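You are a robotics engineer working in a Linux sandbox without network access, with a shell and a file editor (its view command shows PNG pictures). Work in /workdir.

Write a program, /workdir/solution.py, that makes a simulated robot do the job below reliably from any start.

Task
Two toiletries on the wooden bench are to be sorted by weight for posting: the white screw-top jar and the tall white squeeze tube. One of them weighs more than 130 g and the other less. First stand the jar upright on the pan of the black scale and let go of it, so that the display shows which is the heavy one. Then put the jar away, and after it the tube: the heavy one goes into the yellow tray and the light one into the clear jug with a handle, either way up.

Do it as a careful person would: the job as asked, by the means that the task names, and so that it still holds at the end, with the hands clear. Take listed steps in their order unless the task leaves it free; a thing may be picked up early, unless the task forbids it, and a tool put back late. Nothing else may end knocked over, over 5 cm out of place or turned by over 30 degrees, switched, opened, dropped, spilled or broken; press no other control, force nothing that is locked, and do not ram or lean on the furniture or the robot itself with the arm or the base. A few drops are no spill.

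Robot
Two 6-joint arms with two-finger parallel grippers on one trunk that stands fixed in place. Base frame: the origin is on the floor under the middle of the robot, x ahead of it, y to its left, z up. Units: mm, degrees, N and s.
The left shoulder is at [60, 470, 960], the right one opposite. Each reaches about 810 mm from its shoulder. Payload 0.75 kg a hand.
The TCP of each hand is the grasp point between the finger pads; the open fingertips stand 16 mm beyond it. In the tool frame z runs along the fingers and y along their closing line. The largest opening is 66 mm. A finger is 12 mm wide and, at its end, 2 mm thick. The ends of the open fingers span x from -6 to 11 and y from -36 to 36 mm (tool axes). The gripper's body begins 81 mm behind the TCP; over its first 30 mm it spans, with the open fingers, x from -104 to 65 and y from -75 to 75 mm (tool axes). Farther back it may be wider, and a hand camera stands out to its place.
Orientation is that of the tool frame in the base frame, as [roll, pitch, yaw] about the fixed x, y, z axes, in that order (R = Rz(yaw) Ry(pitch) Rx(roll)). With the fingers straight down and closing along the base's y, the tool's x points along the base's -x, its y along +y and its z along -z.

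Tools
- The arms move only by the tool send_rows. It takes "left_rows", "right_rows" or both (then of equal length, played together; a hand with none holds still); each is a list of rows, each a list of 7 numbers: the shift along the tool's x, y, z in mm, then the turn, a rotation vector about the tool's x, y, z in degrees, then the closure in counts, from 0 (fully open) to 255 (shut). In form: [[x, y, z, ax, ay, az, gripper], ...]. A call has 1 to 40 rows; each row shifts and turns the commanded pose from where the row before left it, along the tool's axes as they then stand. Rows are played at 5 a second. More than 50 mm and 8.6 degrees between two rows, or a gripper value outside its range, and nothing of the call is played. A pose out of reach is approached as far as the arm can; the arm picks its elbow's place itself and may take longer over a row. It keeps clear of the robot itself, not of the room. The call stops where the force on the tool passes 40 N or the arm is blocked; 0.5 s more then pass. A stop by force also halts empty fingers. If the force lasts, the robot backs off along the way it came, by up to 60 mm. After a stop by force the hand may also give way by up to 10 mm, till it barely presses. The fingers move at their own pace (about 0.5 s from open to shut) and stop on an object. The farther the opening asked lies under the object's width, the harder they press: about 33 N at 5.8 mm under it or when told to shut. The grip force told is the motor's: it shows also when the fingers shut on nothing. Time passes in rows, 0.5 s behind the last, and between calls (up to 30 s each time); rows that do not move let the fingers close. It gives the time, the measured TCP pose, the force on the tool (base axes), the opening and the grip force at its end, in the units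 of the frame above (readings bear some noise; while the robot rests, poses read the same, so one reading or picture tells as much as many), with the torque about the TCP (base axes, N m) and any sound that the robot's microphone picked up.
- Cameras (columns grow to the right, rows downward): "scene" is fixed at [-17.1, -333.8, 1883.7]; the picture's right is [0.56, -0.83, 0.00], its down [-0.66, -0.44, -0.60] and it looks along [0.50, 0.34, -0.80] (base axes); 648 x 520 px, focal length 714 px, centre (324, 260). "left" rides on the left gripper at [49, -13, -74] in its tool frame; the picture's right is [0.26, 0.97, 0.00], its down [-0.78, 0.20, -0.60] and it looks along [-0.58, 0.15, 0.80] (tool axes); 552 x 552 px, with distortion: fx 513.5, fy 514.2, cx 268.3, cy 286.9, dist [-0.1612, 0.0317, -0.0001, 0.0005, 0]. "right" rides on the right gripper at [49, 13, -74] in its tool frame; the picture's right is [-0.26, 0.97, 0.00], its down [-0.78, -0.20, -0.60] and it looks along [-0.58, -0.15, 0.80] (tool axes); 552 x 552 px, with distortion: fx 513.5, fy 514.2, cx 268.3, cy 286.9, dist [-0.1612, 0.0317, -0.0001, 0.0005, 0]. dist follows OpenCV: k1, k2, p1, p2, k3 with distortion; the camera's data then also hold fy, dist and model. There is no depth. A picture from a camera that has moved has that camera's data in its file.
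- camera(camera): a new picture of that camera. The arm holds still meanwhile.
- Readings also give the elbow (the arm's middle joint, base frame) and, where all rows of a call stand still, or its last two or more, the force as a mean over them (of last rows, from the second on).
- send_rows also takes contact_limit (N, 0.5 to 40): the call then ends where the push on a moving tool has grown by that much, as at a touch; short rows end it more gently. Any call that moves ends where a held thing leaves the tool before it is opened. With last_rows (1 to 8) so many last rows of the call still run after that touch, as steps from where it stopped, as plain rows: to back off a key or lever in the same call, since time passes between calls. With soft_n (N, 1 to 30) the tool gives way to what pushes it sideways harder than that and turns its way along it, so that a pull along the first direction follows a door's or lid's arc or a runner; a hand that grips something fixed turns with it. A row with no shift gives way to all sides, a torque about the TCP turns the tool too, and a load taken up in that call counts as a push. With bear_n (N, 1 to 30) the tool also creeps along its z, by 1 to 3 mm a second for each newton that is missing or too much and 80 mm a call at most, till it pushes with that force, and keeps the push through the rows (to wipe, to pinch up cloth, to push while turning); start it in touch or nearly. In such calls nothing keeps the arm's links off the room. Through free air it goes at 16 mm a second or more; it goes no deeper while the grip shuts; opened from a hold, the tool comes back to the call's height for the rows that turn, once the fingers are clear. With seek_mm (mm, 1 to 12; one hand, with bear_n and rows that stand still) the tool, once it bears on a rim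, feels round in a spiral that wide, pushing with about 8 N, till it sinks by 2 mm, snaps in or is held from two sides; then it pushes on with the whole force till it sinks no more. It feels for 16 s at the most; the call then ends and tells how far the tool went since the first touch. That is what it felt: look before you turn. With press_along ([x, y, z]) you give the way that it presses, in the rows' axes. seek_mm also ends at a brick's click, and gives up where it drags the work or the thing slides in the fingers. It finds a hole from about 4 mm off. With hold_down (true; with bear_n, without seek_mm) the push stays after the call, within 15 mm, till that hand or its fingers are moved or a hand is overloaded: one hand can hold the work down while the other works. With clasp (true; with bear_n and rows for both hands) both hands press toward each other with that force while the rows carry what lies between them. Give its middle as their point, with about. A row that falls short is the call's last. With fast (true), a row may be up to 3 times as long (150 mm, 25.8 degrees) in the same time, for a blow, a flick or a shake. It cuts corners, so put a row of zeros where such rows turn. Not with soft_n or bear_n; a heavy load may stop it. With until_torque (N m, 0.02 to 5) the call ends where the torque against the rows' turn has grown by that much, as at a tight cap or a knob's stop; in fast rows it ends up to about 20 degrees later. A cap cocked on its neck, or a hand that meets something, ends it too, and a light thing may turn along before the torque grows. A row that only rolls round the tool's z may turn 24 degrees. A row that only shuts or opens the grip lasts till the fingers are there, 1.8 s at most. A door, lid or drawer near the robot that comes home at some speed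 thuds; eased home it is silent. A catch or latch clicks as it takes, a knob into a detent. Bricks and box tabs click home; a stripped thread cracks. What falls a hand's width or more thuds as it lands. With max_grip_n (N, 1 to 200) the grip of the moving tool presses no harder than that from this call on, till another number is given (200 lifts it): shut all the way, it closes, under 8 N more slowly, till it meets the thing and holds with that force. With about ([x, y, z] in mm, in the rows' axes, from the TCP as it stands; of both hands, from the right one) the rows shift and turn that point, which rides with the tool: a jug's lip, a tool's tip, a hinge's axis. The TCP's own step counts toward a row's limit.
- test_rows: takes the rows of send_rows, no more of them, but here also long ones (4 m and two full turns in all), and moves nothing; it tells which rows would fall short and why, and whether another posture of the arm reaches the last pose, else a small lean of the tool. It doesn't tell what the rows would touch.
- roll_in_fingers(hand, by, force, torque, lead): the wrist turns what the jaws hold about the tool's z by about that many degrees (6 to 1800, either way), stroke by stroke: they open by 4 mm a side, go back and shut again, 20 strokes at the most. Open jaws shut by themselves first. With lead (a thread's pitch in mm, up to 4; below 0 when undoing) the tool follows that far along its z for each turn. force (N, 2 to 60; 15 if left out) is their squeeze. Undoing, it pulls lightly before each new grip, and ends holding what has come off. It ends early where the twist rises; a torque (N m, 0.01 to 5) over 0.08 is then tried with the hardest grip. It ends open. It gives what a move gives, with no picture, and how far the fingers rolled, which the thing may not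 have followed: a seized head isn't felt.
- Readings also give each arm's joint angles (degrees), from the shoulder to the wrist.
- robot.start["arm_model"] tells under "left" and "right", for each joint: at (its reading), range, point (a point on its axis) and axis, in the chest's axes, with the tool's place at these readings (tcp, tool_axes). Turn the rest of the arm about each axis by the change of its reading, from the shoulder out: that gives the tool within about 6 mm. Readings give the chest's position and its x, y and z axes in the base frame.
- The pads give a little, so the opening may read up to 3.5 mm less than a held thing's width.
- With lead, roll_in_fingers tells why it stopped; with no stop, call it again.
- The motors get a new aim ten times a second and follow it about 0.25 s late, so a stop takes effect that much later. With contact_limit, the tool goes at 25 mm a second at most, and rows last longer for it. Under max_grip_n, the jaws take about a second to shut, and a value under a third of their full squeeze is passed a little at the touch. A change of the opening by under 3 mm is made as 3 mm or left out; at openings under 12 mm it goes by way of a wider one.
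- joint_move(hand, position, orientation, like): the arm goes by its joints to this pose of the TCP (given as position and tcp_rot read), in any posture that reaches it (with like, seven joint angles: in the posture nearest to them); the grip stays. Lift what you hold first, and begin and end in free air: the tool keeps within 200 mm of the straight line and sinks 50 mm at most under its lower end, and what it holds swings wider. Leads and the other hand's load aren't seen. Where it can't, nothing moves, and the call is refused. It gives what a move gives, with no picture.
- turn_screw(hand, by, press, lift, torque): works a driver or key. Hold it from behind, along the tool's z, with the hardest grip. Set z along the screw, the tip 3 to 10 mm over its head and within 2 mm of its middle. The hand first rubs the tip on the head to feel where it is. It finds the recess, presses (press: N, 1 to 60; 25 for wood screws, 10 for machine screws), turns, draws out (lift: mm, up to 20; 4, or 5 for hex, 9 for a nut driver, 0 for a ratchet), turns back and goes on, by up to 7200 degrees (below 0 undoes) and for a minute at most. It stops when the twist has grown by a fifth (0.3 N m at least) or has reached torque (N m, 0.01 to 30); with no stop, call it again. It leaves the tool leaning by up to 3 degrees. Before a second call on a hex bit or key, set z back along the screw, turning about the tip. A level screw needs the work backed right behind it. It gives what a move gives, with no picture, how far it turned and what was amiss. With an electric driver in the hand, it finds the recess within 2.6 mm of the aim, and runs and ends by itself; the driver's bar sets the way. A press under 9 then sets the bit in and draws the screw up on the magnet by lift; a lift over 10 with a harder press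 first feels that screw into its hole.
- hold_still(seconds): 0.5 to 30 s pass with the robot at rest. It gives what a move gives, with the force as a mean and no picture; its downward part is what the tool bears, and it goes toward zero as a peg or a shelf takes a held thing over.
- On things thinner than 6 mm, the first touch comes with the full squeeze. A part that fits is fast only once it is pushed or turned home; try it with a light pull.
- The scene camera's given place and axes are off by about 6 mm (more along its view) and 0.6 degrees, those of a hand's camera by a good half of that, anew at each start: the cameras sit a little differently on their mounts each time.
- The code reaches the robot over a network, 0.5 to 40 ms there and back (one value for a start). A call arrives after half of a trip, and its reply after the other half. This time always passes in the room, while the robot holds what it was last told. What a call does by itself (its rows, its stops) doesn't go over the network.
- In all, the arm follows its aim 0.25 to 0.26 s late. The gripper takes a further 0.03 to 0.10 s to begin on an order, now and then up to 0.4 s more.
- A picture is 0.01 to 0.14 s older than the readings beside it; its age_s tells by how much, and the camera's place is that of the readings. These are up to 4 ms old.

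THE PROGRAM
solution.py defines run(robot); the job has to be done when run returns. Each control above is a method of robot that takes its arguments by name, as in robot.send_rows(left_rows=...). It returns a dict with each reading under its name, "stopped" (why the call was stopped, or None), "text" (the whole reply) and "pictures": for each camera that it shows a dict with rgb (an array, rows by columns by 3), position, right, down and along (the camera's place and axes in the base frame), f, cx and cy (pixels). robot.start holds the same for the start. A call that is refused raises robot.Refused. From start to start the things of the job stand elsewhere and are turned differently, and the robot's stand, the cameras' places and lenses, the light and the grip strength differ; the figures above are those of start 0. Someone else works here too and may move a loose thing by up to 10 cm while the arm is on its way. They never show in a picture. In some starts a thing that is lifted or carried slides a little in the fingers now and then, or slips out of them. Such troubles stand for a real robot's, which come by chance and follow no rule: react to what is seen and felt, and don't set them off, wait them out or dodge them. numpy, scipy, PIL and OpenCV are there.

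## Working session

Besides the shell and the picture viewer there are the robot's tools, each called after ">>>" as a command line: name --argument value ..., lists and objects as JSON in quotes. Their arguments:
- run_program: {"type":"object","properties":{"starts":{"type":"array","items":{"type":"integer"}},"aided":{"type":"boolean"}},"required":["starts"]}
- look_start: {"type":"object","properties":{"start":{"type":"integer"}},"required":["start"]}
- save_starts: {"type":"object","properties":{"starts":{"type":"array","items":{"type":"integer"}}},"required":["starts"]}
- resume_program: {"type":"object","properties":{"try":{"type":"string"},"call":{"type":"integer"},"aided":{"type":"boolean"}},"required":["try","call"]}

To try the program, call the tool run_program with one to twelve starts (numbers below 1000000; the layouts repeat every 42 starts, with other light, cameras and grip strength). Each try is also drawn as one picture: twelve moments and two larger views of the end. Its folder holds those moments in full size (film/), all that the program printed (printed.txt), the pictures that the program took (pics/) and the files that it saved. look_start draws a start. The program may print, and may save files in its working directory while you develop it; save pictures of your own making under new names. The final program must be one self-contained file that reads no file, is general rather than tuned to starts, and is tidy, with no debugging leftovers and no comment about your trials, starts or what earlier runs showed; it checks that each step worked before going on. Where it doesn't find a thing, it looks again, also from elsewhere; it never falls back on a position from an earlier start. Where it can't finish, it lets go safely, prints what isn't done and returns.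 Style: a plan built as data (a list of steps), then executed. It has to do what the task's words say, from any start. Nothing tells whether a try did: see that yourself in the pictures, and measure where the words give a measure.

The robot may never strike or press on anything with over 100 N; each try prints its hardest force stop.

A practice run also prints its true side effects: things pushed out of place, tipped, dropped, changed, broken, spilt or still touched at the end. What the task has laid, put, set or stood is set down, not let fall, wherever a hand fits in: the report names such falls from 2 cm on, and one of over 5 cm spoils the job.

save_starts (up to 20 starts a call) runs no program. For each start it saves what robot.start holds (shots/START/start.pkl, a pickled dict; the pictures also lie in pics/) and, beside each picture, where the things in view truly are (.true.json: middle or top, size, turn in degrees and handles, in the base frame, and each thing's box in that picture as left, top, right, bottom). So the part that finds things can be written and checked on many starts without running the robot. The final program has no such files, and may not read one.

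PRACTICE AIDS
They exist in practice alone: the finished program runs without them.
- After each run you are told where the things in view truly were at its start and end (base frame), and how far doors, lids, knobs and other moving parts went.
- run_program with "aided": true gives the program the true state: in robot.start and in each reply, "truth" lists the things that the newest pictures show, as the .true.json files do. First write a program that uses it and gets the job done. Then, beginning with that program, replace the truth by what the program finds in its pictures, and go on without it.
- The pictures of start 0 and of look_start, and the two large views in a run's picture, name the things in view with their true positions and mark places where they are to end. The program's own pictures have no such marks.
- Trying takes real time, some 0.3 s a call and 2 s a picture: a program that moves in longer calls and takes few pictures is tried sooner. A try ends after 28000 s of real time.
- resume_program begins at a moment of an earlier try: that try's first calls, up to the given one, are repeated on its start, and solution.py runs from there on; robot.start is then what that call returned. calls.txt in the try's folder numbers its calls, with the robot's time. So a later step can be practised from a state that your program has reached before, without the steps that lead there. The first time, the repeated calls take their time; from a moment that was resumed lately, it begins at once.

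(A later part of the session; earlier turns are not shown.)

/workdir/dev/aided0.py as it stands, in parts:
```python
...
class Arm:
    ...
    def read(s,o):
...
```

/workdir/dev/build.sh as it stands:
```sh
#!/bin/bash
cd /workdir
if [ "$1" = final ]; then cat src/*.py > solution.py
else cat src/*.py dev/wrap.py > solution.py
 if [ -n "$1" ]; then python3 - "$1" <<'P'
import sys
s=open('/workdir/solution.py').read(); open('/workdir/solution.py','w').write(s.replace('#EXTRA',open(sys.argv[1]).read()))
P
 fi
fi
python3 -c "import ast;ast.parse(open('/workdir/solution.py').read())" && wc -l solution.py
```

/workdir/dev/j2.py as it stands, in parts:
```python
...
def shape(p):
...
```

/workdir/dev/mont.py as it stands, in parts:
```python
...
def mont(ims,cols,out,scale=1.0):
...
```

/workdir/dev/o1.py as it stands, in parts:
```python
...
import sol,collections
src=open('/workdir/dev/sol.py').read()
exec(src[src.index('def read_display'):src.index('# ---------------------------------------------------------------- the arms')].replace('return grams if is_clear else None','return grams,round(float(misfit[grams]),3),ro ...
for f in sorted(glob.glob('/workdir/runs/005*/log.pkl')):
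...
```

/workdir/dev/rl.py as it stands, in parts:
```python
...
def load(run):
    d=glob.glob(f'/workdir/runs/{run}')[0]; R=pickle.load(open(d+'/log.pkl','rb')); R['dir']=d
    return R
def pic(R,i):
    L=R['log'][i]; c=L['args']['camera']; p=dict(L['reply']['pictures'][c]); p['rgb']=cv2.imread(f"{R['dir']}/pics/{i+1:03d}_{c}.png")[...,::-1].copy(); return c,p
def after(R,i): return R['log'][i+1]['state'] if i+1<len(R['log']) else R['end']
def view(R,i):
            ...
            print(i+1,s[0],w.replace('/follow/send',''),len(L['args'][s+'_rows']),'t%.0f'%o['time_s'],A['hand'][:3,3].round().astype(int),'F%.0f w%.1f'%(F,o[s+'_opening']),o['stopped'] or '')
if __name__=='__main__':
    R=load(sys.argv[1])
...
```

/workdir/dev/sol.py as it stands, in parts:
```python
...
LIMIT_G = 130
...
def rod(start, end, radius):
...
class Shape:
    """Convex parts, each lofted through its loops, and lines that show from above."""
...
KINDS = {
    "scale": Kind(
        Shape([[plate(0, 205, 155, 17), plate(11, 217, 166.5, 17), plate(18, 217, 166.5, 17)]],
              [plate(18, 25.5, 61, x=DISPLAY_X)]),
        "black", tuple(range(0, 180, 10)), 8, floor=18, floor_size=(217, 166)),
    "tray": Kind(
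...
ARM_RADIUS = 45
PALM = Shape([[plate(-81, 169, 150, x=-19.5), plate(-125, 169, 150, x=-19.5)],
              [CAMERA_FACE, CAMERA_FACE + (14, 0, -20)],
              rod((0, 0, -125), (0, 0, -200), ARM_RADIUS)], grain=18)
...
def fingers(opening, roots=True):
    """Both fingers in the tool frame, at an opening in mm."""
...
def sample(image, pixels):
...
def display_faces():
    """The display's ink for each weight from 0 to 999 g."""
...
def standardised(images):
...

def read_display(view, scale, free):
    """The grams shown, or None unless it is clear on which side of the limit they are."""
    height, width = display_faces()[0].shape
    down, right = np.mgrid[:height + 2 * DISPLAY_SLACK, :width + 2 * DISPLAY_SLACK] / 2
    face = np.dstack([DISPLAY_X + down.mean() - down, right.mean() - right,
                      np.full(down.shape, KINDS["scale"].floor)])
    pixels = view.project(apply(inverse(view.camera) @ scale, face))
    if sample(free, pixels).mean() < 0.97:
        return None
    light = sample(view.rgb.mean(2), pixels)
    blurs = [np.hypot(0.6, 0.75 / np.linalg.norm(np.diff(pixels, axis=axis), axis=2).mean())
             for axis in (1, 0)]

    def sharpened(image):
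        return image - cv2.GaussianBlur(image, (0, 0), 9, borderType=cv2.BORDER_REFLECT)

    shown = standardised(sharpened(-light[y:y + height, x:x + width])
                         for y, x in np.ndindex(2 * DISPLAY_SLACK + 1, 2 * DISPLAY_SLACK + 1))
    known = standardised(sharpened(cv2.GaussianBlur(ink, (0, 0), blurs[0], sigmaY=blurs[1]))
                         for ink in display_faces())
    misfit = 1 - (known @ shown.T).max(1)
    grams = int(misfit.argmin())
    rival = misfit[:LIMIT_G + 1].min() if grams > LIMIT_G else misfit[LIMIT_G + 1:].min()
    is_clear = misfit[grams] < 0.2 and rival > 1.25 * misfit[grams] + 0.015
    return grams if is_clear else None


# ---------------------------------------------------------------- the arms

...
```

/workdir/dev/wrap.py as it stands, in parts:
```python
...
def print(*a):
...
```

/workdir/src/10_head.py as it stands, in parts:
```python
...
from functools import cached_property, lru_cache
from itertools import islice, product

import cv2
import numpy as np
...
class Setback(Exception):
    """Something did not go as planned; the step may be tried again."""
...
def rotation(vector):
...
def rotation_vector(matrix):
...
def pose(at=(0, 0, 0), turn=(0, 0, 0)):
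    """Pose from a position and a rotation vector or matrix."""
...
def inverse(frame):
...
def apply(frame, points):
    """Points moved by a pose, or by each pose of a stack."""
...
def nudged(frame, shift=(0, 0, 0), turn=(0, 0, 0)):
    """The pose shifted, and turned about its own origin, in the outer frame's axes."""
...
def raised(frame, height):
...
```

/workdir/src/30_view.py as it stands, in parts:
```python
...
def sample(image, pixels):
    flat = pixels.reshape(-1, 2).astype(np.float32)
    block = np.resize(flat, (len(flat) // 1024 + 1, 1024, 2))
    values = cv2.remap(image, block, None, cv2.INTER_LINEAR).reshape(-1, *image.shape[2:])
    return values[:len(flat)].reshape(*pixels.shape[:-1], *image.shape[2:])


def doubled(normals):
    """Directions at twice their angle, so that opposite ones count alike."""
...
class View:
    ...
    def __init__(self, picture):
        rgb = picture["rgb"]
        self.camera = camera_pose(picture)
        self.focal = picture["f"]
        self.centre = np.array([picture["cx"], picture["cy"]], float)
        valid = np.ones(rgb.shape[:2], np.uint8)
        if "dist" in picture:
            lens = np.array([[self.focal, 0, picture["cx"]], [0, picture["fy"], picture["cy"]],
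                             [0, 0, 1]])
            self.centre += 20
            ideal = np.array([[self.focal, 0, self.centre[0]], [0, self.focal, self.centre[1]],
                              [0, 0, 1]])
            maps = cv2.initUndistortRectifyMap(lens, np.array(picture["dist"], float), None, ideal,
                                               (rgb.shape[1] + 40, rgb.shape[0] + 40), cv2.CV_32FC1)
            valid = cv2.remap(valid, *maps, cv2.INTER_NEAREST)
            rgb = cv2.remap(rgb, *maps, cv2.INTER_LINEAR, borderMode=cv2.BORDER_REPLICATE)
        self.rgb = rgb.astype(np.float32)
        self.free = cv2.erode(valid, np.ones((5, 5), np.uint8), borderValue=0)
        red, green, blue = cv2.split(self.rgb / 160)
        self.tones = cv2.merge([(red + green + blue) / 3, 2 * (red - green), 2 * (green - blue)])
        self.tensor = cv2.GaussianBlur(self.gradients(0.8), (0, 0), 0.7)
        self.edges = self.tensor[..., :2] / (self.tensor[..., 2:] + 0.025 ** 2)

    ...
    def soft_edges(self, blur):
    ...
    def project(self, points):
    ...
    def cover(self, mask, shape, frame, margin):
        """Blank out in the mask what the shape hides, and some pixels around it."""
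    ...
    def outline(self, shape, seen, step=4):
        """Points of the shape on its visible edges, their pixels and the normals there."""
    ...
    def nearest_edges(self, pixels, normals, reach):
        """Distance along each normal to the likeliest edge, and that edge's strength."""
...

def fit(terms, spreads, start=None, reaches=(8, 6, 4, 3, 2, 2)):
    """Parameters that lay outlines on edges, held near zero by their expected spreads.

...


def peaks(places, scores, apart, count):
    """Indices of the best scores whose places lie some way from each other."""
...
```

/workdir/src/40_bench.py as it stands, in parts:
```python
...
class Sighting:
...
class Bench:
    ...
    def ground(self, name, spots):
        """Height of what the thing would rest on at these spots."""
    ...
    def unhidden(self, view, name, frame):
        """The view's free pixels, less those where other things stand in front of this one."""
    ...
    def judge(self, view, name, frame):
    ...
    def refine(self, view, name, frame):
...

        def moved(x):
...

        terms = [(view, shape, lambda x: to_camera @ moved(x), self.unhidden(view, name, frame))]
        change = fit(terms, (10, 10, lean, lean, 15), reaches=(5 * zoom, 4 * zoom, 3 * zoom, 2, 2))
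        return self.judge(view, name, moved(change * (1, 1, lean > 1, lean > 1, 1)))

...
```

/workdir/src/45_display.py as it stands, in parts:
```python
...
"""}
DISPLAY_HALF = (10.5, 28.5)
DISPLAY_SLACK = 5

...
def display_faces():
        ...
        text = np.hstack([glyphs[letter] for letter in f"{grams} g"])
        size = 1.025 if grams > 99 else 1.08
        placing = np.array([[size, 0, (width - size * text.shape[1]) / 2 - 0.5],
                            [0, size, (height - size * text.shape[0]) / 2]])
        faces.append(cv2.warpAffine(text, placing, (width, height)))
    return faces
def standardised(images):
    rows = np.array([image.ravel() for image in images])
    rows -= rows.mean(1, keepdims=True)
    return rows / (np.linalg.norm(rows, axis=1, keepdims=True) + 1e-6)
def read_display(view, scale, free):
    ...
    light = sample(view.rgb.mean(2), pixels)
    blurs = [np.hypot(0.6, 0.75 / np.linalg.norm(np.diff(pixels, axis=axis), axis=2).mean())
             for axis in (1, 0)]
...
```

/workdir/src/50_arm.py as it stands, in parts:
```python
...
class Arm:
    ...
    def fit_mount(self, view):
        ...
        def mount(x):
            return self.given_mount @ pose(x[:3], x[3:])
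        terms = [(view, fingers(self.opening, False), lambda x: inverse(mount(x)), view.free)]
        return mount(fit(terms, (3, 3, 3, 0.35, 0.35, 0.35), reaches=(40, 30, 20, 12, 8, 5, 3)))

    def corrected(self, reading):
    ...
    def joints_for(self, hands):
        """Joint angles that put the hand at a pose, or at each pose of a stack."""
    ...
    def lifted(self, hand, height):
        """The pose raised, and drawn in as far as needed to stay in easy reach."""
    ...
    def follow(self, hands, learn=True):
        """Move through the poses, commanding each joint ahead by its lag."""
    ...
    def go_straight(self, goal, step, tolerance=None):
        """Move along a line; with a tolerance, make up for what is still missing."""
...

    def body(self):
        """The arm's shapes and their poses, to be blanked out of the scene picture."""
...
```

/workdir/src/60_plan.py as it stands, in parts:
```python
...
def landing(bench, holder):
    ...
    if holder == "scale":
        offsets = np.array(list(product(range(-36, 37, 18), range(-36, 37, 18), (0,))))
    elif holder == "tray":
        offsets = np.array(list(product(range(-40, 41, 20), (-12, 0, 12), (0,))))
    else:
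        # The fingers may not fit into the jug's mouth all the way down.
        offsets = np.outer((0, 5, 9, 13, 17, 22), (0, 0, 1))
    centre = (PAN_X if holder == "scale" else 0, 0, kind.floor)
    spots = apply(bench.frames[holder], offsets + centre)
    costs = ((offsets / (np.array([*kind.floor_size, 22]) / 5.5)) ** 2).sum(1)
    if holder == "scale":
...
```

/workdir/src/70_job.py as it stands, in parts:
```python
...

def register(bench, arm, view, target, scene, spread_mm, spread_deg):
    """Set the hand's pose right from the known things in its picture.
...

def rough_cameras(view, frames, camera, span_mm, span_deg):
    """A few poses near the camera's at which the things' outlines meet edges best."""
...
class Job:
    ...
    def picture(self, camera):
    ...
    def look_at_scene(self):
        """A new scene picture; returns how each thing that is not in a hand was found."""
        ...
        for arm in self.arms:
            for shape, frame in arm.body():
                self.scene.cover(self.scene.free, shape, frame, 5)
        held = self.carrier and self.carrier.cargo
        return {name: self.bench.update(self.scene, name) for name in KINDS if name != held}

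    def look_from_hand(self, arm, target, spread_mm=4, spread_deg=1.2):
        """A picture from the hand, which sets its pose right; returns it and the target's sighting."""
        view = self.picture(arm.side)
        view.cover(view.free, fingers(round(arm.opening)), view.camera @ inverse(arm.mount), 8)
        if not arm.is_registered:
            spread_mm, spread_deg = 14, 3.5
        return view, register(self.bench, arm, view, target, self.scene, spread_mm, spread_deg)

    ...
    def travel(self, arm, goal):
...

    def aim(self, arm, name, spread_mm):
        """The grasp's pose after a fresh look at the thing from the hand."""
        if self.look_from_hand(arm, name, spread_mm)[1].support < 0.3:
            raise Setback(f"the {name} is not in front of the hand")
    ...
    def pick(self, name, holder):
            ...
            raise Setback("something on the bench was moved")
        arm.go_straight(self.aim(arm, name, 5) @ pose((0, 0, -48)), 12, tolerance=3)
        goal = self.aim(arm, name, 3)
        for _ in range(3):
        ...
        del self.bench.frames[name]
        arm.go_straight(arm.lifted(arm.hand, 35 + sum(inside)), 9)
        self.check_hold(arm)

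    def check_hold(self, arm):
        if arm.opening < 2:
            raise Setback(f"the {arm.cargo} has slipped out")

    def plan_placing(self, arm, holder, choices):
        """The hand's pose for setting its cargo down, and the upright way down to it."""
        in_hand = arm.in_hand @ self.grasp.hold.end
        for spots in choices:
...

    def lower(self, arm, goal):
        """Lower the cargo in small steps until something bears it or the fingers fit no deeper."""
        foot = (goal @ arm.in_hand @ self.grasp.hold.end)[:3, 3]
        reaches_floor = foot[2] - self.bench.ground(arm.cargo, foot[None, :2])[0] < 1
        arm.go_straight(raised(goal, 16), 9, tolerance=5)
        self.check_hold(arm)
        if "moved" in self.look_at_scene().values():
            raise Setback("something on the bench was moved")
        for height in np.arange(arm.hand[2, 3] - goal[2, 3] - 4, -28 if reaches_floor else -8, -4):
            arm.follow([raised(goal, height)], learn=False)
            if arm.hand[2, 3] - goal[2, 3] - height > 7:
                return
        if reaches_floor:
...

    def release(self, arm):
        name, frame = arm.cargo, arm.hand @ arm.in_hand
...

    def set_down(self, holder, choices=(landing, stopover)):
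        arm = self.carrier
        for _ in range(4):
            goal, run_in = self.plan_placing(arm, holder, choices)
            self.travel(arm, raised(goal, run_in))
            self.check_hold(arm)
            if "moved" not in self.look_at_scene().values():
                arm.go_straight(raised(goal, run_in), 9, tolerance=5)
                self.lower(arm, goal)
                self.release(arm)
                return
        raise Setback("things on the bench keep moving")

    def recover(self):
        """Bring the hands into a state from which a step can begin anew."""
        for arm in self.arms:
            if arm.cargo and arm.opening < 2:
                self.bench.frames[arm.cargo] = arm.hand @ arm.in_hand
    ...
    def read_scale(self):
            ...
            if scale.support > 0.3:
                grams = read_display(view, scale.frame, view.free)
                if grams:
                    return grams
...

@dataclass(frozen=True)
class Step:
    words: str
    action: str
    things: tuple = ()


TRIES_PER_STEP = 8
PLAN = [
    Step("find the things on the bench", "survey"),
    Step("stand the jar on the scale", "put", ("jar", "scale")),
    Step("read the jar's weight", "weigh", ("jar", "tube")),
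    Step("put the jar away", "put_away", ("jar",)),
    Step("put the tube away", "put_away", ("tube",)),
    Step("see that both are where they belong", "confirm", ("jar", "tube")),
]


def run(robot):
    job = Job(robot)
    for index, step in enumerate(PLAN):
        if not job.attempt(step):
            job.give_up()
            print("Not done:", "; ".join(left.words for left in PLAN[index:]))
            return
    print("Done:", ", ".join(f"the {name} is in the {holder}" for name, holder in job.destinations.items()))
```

View /workdir/dev/m1.png

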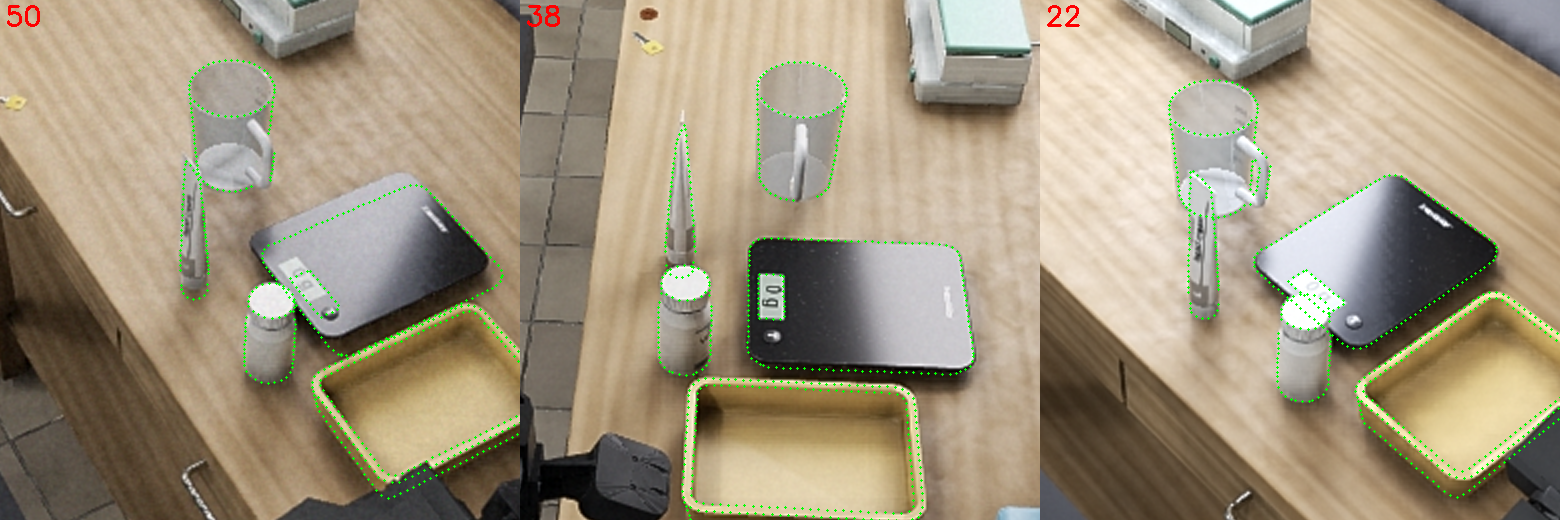

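```bash
cd /workdir; ls runs/007_start1/pics | grep png | tr '\n' ' '; ls runs/007_start1
```

```text
000_left.png 000_right.png 000_scene.png 004_scene.png 005_scene.png 008_scene.png 009_right.png 011_scene.png 012_right.png 014_right.png 016_right.png 020_right.png 025_scene.png 028_scene.png 041_scene.png 042_scene.png 045_scene.png 046_right.png 050_scene.png 051_left.png 056_scene.png 057_right.png 063_scene.png 064_left.png 070_scene.png 071_right.png 075_scene.png 076_left.png 078_scene.png 080_scene.png 081_left.png 085_scene.png 086_right.png 091_scene.png 092_left.png 097_scene.png 098_right.png 102_scene.png 103_left.png 107_scene.png 108_right.png 110_scene.png 112_scene.png 113_left.png 117_scene.png 118_right.png 123_scene.png 124_left.png 129_scene.png 130_right.png 133_scene.png 134_left.png 137_scene.png 138_right.png 140_scene.png 142_scene.png 143_left.png 146_scene.png 147_right.png 152_scene.png 153_left.png 157_scene.png 158_right.png 161_scene.png 162_left.png 165_scene.png 166_right.png 168_scene.png 170_scene.png 171_left.png 174_scene.png 175_right.png 179_scene.png 180_left.png 183_scene.png 184_right.png 187_scene.png 188_left.png 191_scene.png 192_right.png 194_scene.png 196_scene.png 197_left.png 200_scene.png 201_right.png 205_scene.png 206_left.png 209_scene.png 210_right.png 213_scene.png 214_left.png 217_scene.png 218_right.png 220_scene.png 222_scene.png 223_left.png 226_scene.png 227_right.png 231_scene.png 232_left.png 236_scene.png 237_right.png 240_scene.png 241_left.png 244_scene.png 245_right.png 247_scene.png 249_scene.png 250_left.png 253_scene.png 254_right.png 258_scene.png 259_left.png 263_scene.png 264_right.png 267_scene.png 268_left.png 271_scene.png 272_right.png calls.txt
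film
film.png
log.pkl
pics
printed.txt
solution.py
```

```bash
cd /workdir/dev; python3 - <<'E'
p='rl.py'; s=open(p).read()
s=s.replace("R['dir']=d\n","R['dir']=d\n    fs=sorted((f for f in glob.glob(d+'/pics/*.png') if '/000_' not in f),key=lambda f:int(f.split('/')[-1].split('_')[0])); R['files']=dict(zip([i for i,L in enumerate(R['log']) if L['name']=='camera'],fs))\n")
s=s.replace('''f"{R['dir']}/pics/{i+1:03d}_{c}.png"''',"R['files'][i]")
open(p,'w').write(s)
E
python3 rl.py 007_start1 4 7 10 12 14 17 24 39 43; cat > o2.py <<'E'
from rl import *
src=open('/workdir/dev/sol.py').read()
exec(src[src.index('def read_display'):src.index('# ---------------------------------------------------------------- the arms')].replace('return grams if is_clear else None','return grams,round(float(misfit[grams]),3),round(float(rival),3),bool(is_clear)').replace('return None','return sample(free,pixels).mean()'))
if __name__=='__main__':
  R=load('007_start1')
  for i in (39,43,47,51,55,59):
    c,v,st=view(R,i-1); print(i,c,read_display(v,st['frames']['scale'],v.free))
E
python3 o2.py; sed -n 5,12p ../runs/007_start1/calls.txt
```

```text
39 right (461, 0.243, 0.272, False)
43 left (161, 0.14, 0.166, False)
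47 right (461, 0.263, 0.289, False)
51 scene (97, 0.728, 0.739, False)
5 14.9 s send_rows
6 14.9 s camera
7 15.0 s camera
8 19.0 s send_rows
9 19.0 s camera
10 19.1 s camera
11 20.9 s send_rows
12 20.9 s cameraTraceback (most recent call last):
  File "/workdir/dev/o2.py", line 7, in <module>
    c,v,st=view(R,i-1); print(i,c,read_display(v,st['frames']['scale'],v.free))
           ~~~~^^^^^^^
  File "/workdir/dev/rl.py", line 11, in view
    c,p=pic(R,i); v=View(p); st=after(R,i)
        ~~~^^^^^
  File "/workdir/dev/rl.py", line 8, in pic
    L=R['log'][i]; c=L['args']['camera']; p=dict(L['reply']['pictures'][c]); p['rgb']=cv2.imread(R['files'][i])[...,::-1].copy(); return c,p
                     ~~~~~~~~~^^^^^^^^^^
KeyError: 'camera'
```

View /workdir/dev/m1.png

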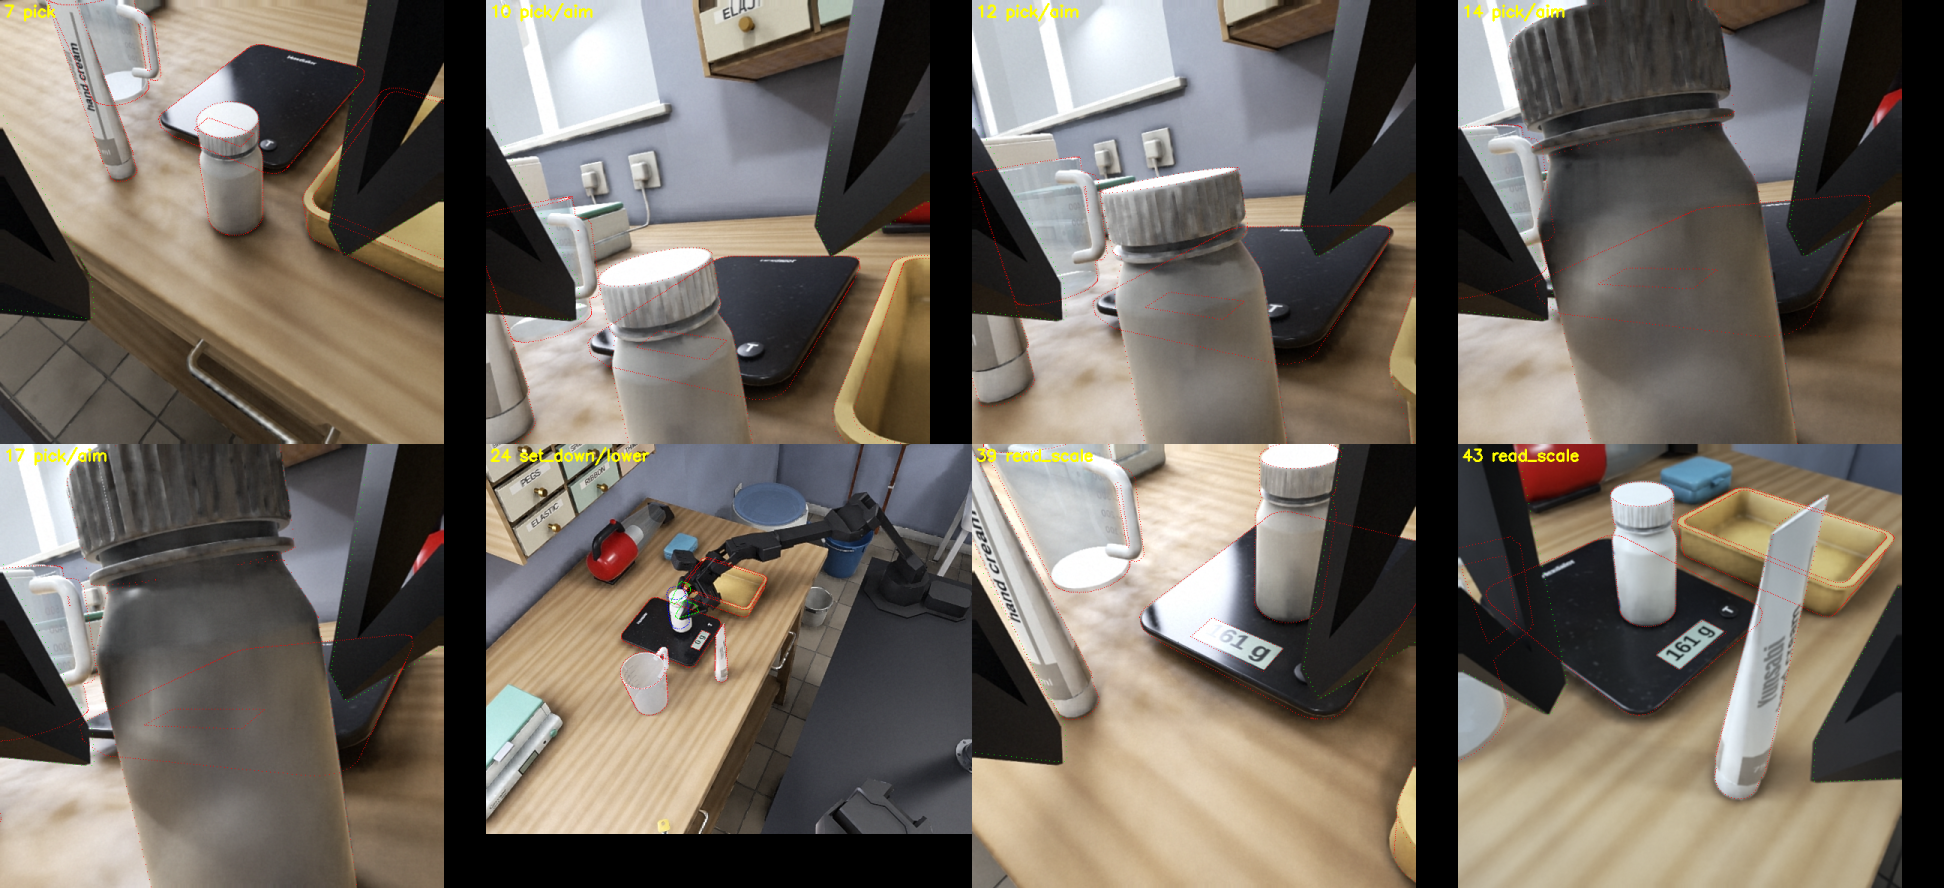

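```bash
cd /workdir/dev; cat > o3.py <<'E'
from rl import *
D=pickle.load(open('disp.pkl','rb')); lab=[0]*13+[60,188,270,382,408,639,741,754,931,966,905,820,669,498,343,81]
ims=[]; F=display_faces()
def sh(im): return im-cv2.GaussianBlur(im,(0,0),9,borderType=cv2.BORDER_REFLECT)
for k in (12,13,14,20,23,28):
    g=cv2.resize(D[k].astype(np.float32).mean(2),None,fx=.5,fy=.5,interpolation=cv2.INTER_AREA)
    t=cv2.GaussianBlur(F[lab[k]],(0,0),.7); r=cv2.matchTemplate(-g,t,cv2.TM_CCOEFF_NORMED); y,x=np.unravel_index(r.argmax(),r.shape); c=g[y:y+42,x:x+114]
    a=standardised([sh(-c),sh(t)]); print(lab[k],x,y,r.max().round(3),(a[0]@a[1]).round(3))
    im=np.dstack([255-c*255/c.max(),t*255,t*255]).astype(np.uint8); ims.append(cv2.resize(im,None,fx=4,fy=4,interpolation=cv2.INTER_CUBIC))
mont(ims,3,'m1.png')
E
python3 o3.py
```

```text
0 6 7 0.948 0.931
60 6 7 0.95 0.938
188 6 7 0.966 0.964
754 6 7 0.962 0.957
905 6 7 0.965 0.961
81 6 7 0.942 0.926
```

View /workdir/dev/m1.png

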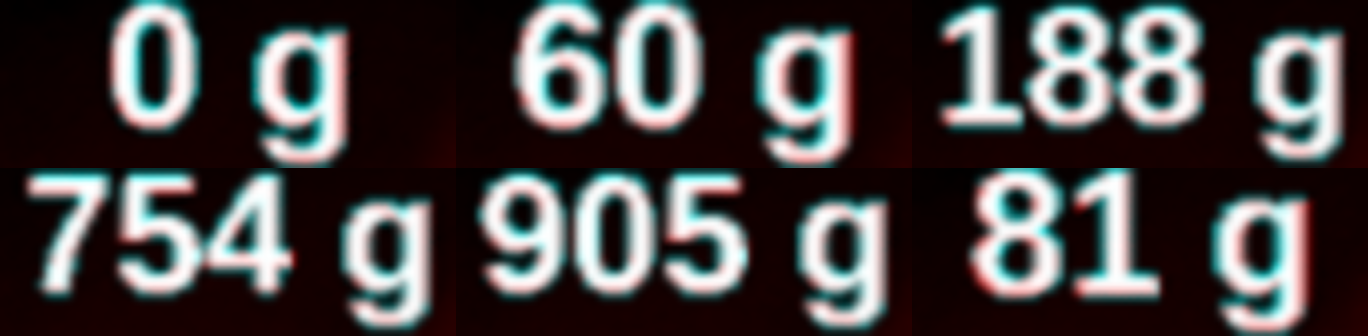

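```bash
cd /workdir; python3 - <<'E'
p='src/45_display.py'; s=open(p).read()
s=s.replace('''        size = 1.025 if grams > 99 else 1.08
        placing = np.array([[size, 0, (width - size * text.shape[1]) / 2 - 0.5],
                            [0, size, (height - size * text.shape[0]) / 2]])
''','''        wide, tall = (1.025, 1.0) if grams > 99 else (1.1, 1.07)
        placing = np.array([[wide, 0, (width - wide * text.shape[1]) / 2],
                            [0, tall, (height - tall * text.shape[0]) / 2]])
''')
old=s[s.index("    blurs = [np.hypot"):]
new='''    blur_x, blur_y = (0.8 / np.linalg.norm(np.diff(pixels, axis=axis), axis=2).mean() for axis in (1, 0))
    faces = [cv2.GaussianBlur(ink, (0, 0), blur_x, sigmaY=blur_y) for ink in display_faces()]
    known = standardised(faces)
    corners = list(np.ndindex(2 * DISPLAY_SLACK + 1, 2 * DISPLAY_SLACK + 1))
    matches = known @ standardised(-light[y:y + height, x:x + width] for y, x in corners).T
    rough, corner = np.unravel_index(matches.argmax(), matches.shape)
    warp = np.float32([[1, 0, corners[corner][1]], [0, 1, corners[corner][0]]])
    try:
        warp = cv2.findTransformECC(faces[rough], -light, warp, cv2.MOTION_AFFINE)[1]
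    except cv2.error:
        return None
    aligned = cv2.warpAffine(-light, warp, (width, height), borderMode=cv2.BORDER_REPLICATE,
                             flags=cv2.INTER_LINEAR | cv2.WARP_INVERSE_MAP)
    matches = known @ standardised([aligned])[0]
    grams = int(matches.argmax())
    rivals = (np.arange(len(known)) > LIMIT_G) != (grams > LIMIT_G)
    # 1 if the picture differs from a rival just as the best match does, 0 if it is halfway.
    lead = (matches[grams] - matches[rivals]) / (1 - known[rivals] @ known[grams])
    is_clear = matches[grams] > 0.87 and lead.min() > 0.55
    return grams if is_clear else None


'''
s=s.replace(old,new)
s=s.replace('''    rows = np.array([image.ravel() for image in images])
''','''    """The images as unit vectors, less their slow changes of brightness."""
    rows = np.array([(image - cv2.blur(image, (31, 31))).ravel() for image in images])
''')
s=s.replace("DISPLAY_HALF = (10.5, 28.5)\nDISPLAY_SLACK = 5","DISPLAY_HALF = (10, 27.5)\nDISPLAY_SLACK = 7")
open(p,'w').write(s)
p='dev/o2.py'; s=open(p).read()
s=s.replace("round(float(misfit[grams]),3),round(float(rival),3)","round(float(matches[grams]),3),round(float(lead.min()),2)")
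s=s[:s.index("if __name__")]+'''if __name__=='__main__':
  for run in sys.argv[1:]:
    R=load(run)
    for i in [i for i,L in enumerate(R['log']) if L['name']=='camera' and 'read_scale' in L['where']][:12]:
        c,v,st=view(R,i); t=time.time(); print(i+1,c,read_display(v,st['frames']['scale'],v.free),round(time.time()-t,1))
'''
open(p,'w').write(s)
p='src/60_plan.py'; s=open(p).read()
s=s.replace("costs = ((offsets / (np.array([*kind.floor_size, 22]) / 5.5)) ** 2).sum(1)","costs = ((offsets / leeway) ** 2).sum(1)")
s=s.replace("range(-36, 37, 18), (0,))))\n","range(-36, 37, 18), (0,))))\n        leeway = (22, 22, 1)\n").replace("(-12, 0, 12), (0,))))\n","(-12, 0, 12), (0,))))\n        leeway = (30, 15, 1)\n").replace("(0, 0, 1))\n    centre","(0, 0, 1))\n        leeway = (1, 1, 4)\n    centre")
open(p,'w').write(s)
E
cd dev; python3 o2.py 007_start1
```

```text
38 scene (161, 0.898, 0.75, True) 0.2
39 right 1.0 0.1
42 scene (704, 0.507, 0.27, False) 0.1
43 left (161, 0.982, 0.96, True) 0.1
46 scene (161, 0.903, 0.73, True) 0.1
47 right (747, 0.043, 0.14, False) 0.1
51 scene 1.0 0.1
52 left (161, 0.979, 0.96, True) 0.1
56 scene (161, 0.899, 0.7, True) 0.1
57 right (161, 0.967, 0.93, True) 0.1
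60 scene (161, 0.854, 0.81, False) 0.1
61 left (4, 0.345, 0.35, False) 0.1
```

```bash
cd /workdir; python3 - <<'E'
p='src/45_display.py'; s=open(p).read()
s=s.replace("DISPLAY_SLACK = 7","DISPLAY_SLACK = 6")
s=s.replace('''    is_clear = matches[grams] > 0.87 and lead.min() > 0.55
''','''    # A number whose first digit is washed out would seem to stand off the middle.
    middle = np.array([width / 2, height / 2])
    is_centred = np.abs(warp @ (*middle, 1) - middle - DISPLAY_SLACK).max() < DISPLAY_SLACK
    is_clear = is_centred and matches[grams] > 0.87 and lead.min() > 0.55
''')
open(p,'w').write(s)

p='src/30_view.py'; s=open(p).read()
old=s[s.index("def fit(terms"):s.index("def peaks")]
s=s.replace(old,'''@dataclass
class Term:
    """A shape in a view; `seen` gives its pose in the camera's frame for some parameters."""
    view: View
    shape: Shape
    seen: Callable
    free: np.ndarray
    reach: float = 1.0

    def evidence(self, values):
        support, visible = self.view.support(self.shape, self.seen(values), self.free)
        return (support - 0.2) * visible ** 0.5

    def gaps(self, values, reach):
        """Per outline point: how it moves with each parameter, its edge's distance and weight."""
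        points, pixels, normals = self.view.outline(self.shape, self.seen(values))
        visible = sample(self.free, pixels) > 0
        points, pixels, normals = points[visible], pixels[visible], normals[visible]
        if len(points) < 4:
            return np.zeros((0, len(values))), np.zeros(0), np.zeros(0)
        reach = max(2, round(reach * self.reach))
        slopes = [((self.view.project(apply(self.seen(values + step), points)) - pixels)
                   * normals).sum(1) / 0.05 for step in 0.05 * np.eye(len(values))]
        gaps, strengths = self.view.nearest_edges(pixels, normals, reach)
        return np.column_stack(slopes) / reach, gaps / reach, (strengths / 0.6) ** 2


def fit(terms, spreads, reaches, start=None):
    """Parameters that lay the outlines on edges, held near zero by their expected spreads."""
    prior = np.asarray(spreads, float) ** -2
    values = np.zeros(len(prior)) if start is None else np.array(start, float)
    for reach in reaches:
        slopes, gaps, strengths = map(np.concatenate, zip(*(term.gaps(values, reach) for term in terms)))
        change = np.zeros(len(values))
        for _ in range(4):
            weights = strengths / (1 + ((gaps - slopes @ change) / 0.3) ** 2)
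            change = np.linalg.solve(slopes.T @ (weights[:, None] * slopes) + np.diag(prior),
                                     slopes.T @ (weights * gaps) - prior * values)
        values = values + change
    return values


''')
s=s.replace('''    flat = pixels.reshape(-1, 2).astype(np.float32)
''','''    flat = pixels.reshape(-1, 2).astype(np.float32)
''')
open(p,'w').write(s)
p='src/10_head.py'; s=open(p).read()
s=s.replace("from itertools import islice, product\n","from itertools import islice, product\nfrom typing import Callable\n")
open(p,'w').write(s)
p='src/40_bench.py'; s=open(p).read()
s=s.replace('''        terms = [(view, shape, lambda x: to_camera @ moved(x), self.unhidden(view, name, frame))]
        change = fit(terms, (10, 10, lean, lean, 15), reaches=(5 * zoom, 4 * zoom, 3 * zoom, 2, 2))''','''        term = Term(view, shape, lambda x: to_camera @ moved(x), self.unhidden(view, name, frame))
        change = fit([term], (10, 10, lean, lean, 15), (5 * zoom, 4 * zoom, 3 * zoom, 2, 2))''')
open(p,'w').write(s)
p='src/50_arm.py'; s=open(p).read()
s=s.replace('''        terms = [(view, fingers(self.opening, False), lambda x: inverse(mount(x)), view.free)]
        return mount(fit(terms, (3, 3, 3, 0.35, 0.35, 0.35), reaches=(40, 30, 20, 12, 8, 5, 3)))''','''        term = Term(view, fingers(self.opening, False), lambda x: inverse(mount(x)), view.free)
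        return mount(fit([term], (3, 3, 3, 0.35, 0.35, 0.35), (40, 30, 20, 12, 8, 5, 3)))''')
old=s[s.index("    def body(self)"):]
s=s.replace(old,'''    def hide_in(self, scene, free, margin, with_cargo=True):
        """Blank the arm out of the scene picture's free pixels."""
        elbow, wrist, _ = self.links(self.joints_for(self.hand))
        links = Shape([rod(self.shoulder, elbow, 60), rod(elbow, wrist, ARM_RADIUS)])
        scene.cover(free, links, pose(self.shift), margin)
        scene.cover(free, PALM, self.hand, margin)
        scene.cover(free, fingers(round(self.opening)), self.hand, margin)
        if self.cargo and with_cargo:
            scene.cover(free, KINDS[self.cargo].shape, self.hand @ self.in_hand, margin)


''')
open(p,'w').write(s)

p='src/30_view.py'; s=open(p).read()
s=s.replace("        self.free = cv2.erode(valid, np.ones((5, 5), np.uint8), borderValue=0)\n","        self.valid = cv2.erode(valid, np.ones((5, 5), np.uint8), borderValue=0)\n        self.free = self.valid.copy()\n")
open(p,'w').write(s)

p='src/70_job.py'; s=open(p).read()
old=s[s.index("def register("):s.index("def rough_cameras")]
s=s.replace(old,'''HAND_REACHES = (20, 14, 10, 7, 5, 3, 2, 2)
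NOT_SEEN = Sighting(None, 0, 0, 0)


def register(bench, arm, view, scene, target, spread_mm, spread_deg):
    """Set the hand's pose right from the known things in its picture.

    The target's own place is refined along with it, and its sighting is returned.
    What the hand holds counts as the scene camera sees it.
    """
    frames = dict(bench.frames)
    now = arm.corrected(view.camera @ inverse(arm.given_mount))
    spreads = np.array([spread_mm, spread_mm, min(spread_mm, 6), *[spread_deg] * 3, 6, 6, 10])

    def hand(x):
        return pose(x[:3]) @ now @ pose(turn=x[3:6])

    def placed(name, x):
        if name == arm.cargo:
            return hand(x) @ arm.in_hand
        return nudged(frames[name], (x[6], x[7], 0), (0, 0, x[8])) if name == target else frames[name]

    def from_hand(name):
        return Term(view, KINDS[name].shape, lambda x: inverse(hand(x) @ arm.mount) @ placed(name, x),
                    bench.unhidden(view, name, frames[name]))

    def from_scene(name, free):
        return Term(scene, KINDS[name].shape, lambda x: inverse(scene.camera) @ placed(name, x), free, 0.4)

    def settle(start):
        view.camera = hand(start) @ arm.mount
        terms = [from_hand(name) for name in frames] + scene_terms
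        x = fit(terms, spreads, HAND_REACHES, start)
        return sum(term.evidence(x) for term in terms) - 0.01 * np.sum((x / spreads) ** 2), x

    scene_terms = []
    if target in frames:
        scene_terms.append(from_scene(target, bench.unhidden(scene, target, frames[target])))
    if arm.cargo:
        beside_arm = scene.valid.copy()
        arm.hide_in(scene, beside_arm, 1, with_cargo=False)
        scene_terms.append(from_scene(arm.cargo, beside_arm))
    guesses = [now] + [camera @ inverse(arm.mount) for camera in
                       rough_cameras(view, frames, now @ arm.mount, spread_mm, 2.5 * spread_deg)]
    starts = [np.r_[guess[:3, 3] - now[:3, 3], rotation_vector(inverse(now) @ guess), 0, 0, 0]
              for guess in guesses]
    evidence, x = max(map(settle, starts), key=lambda result: result[0])
    if evidence < 0.15:
        view.camera = now @ arm.mount
        return NOT_SEEN
    view.camera = hand(x) @ arm.mount
    arm.shift, arm.twist, arm.is_registered = arm.shift + x[:3], arm.twist @ rotation(x[3:6]), True
    sighting = bench.judge(view, target, placed(target, x)) if target in frames else NOT_SEEN
    if sighting.support > 0.35:
        bench.frames[target] = sighting.frame
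    return sighting


def find_in_hand(arm, view):
    """The held thing's pose in the hand, allowing for its sliding and swinging in the fingers."""
    shape, to_camera = KINDS[arm.cargo].shape, inverse(arm.mount)
    down = -arm.hand[2, :3] * (1, 0, 1)
    down /= np.linalg.norm(down)

    def in_hand(x):
        shift = x[0] * down + x[1] * np.cross((0, 1, 0), down) + (0, x[2], 0)
        return pose(shift, x[3:]) @ arm.in_hand

    def rough_score(x):
        _, pixels, normals = view.outline(shape, to_camera @ in_hand(x), 2)
        return (sample(edges, pixels) * doubled(normals)).sum()

    edges = view.soft_edges(6)
    term = Term(view, shape, lambda x: to_camera @ in_hand(x), view.free)
    spreads = np.array([8, 3, 1, 1.5, 5, 1.5])
    guesses = np.array(list(product(range(-6, 31, 3), (-5, 0, 5), (0,), (0,), range(-20, 21, 10), (0,))))
    scores = np.array([rough_score(x) for x in guesses])
    starts = [np.zeros(6), *guesses[peaks(guesses * (1, 1, 0, 0, 0.4, 0), scores, 5, 2)]]
    x = max((fit([term], spreads, HAND_REACHES, start) for start in starts),
            key=lambda x: term.evidence(x) - 0.005 * np.sum((x / spreads) ** 2))
    return in_hand(x) if term.evidence(x) > 0.05 else arm.in_hand


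''')
s=s.replace('''            for shape, frame in arm.body():
                self.scene.cover(self.scene.free, shape, frame, 5)
''','''            arm.hide_in(self.scene, self.scene.free, 5)
''')
s=s.replace('''        view.cover(view.free, fingers(round(arm.opening)), view.camera @ inverse(arm.mount), 8)
''','''        hand = view.camera @ inverse(arm.mount)
        view.cover(view.free, fingers(round(arm.opening)), hand, 8)
        if arm.cargo:
            arm.in_hand = find_in_hand(arm, view)
            view.cover(view.free, KINDS[arm.cargo].shape, hand @ arm.in_hand, 8)
''').replace("register(self.bench, arm, view, target, self.scene, spread_mm","register(self.bench, arm, view, self.scene, target, spread_mm")
s=s.replace("self.aim(arm, name, 5)","self.aim(arm, name, 7, 2.2)").replace("self.aim(arm, name, 3)","self.aim(arm, name, 3, 1)").replace("def aim(self, arm, name, spread_mm):","def aim(self, arm, name, spread_mm, spread_deg):").replace("self.look_from_hand(arm, name, spread_mm)[1]","self.look_from_hand(arm, name, spread_mm, spread_deg)[1]")
s=s.replace("spread_mm=4, spread_deg=1.2):","spread_mm=7, spread_deg=2.2):").replace(", 6, 2)",")")
s=s.replace('''        arm.go_straight(arm.lifted(arm.hand, 35 + sum(inside)), 9)
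        self.check_hold(arm)

    def check_hold(self, arm):
        if arm.opening < 2:
            raise Setback(f"the {arm.cargo} has slipped out")
''','''        arm.go_straight(arm.lifted(arm.hand, 35 + sum(inside)), 9)

    def watch_cargo(self, arm, spread_mm, spread_deg):
        """See how the thing sits in the hand and where that is; tell whether the bench is as it was."""
        if arm.opening < 2:
            raise Setback(f"the {arm.cargo} has slipped out")
        is_still = "moved" not in self.look_at_scene().values()
        self.look_from_hand(arm, None, spread_mm, spread_deg)
        return is_still
''')
old=s[s.index("    def lower(self"):s.index("    def release(self")]
s=s.replace(old,'''    def lower(self, arm, goal):
        """Lower the cargo in small steps until something bears it or the fingers fit no deeper."""
        foot = (goal @ arm.in_hand @ self.grasp.hold.end)[:3, 3]
        reaches_floor = foot[2] - self.bench.ground(arm.cargo, foot[None, :2])[0] < 1
        for height in np.arange(arm.hand[2, 3] - goal[2, 3] - 4, -28 if reaches_floor else -8, -4):
            arm.follow([raised(goal, height)], learn=False)
            if arm.hand[2, 3] - goal[2, 3] - height > 7:
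                return
        if reaches_floor:
            raise Setback(f"nothing bears the {arm.cargo}")

''')
old=s[s.index("    def set_down(self"):s.index("    def recover(self")]
s=s.replace(old,'''    def set_down(self, holder, choices=(landing, stopover)):
        arm = self.carrier
        self.watch_cargo(arm, 3, 1)
        for _ in range(4):
            goal, run_in = self.plan_placing(arm, holder, choices)
            standing = goal @ arm.in_hand
            self.travel(arm, raised(goal, run_in))
            if self.watch_cargo(arm, 6, 1.8):
                break
        arm.go_straight(raised(standing @ inverse(arm.in_hand), run_in), 9, tolerance=5)
        arm.go_straight(raised(standing @ inverse(arm.in_hand), 18), 9, tolerance=5)
        if not self.watch_cargo(arm, 3, 1):
            raise Setback("something on the bench was moved")
        self.lower(arm, standing @ inverse(arm.in_hand))
        self.release(arm)

''')
s=s.replace('''                grams = read_display(view, scale.frame, view.free)
''','''                grams = read_display(view, scale.frame, self.bench.unhidden(view, "scale", scale.frame))
''')
open(p,'w').write(s)
E
dev/build.sh
```

```text
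1577 solution.py
```

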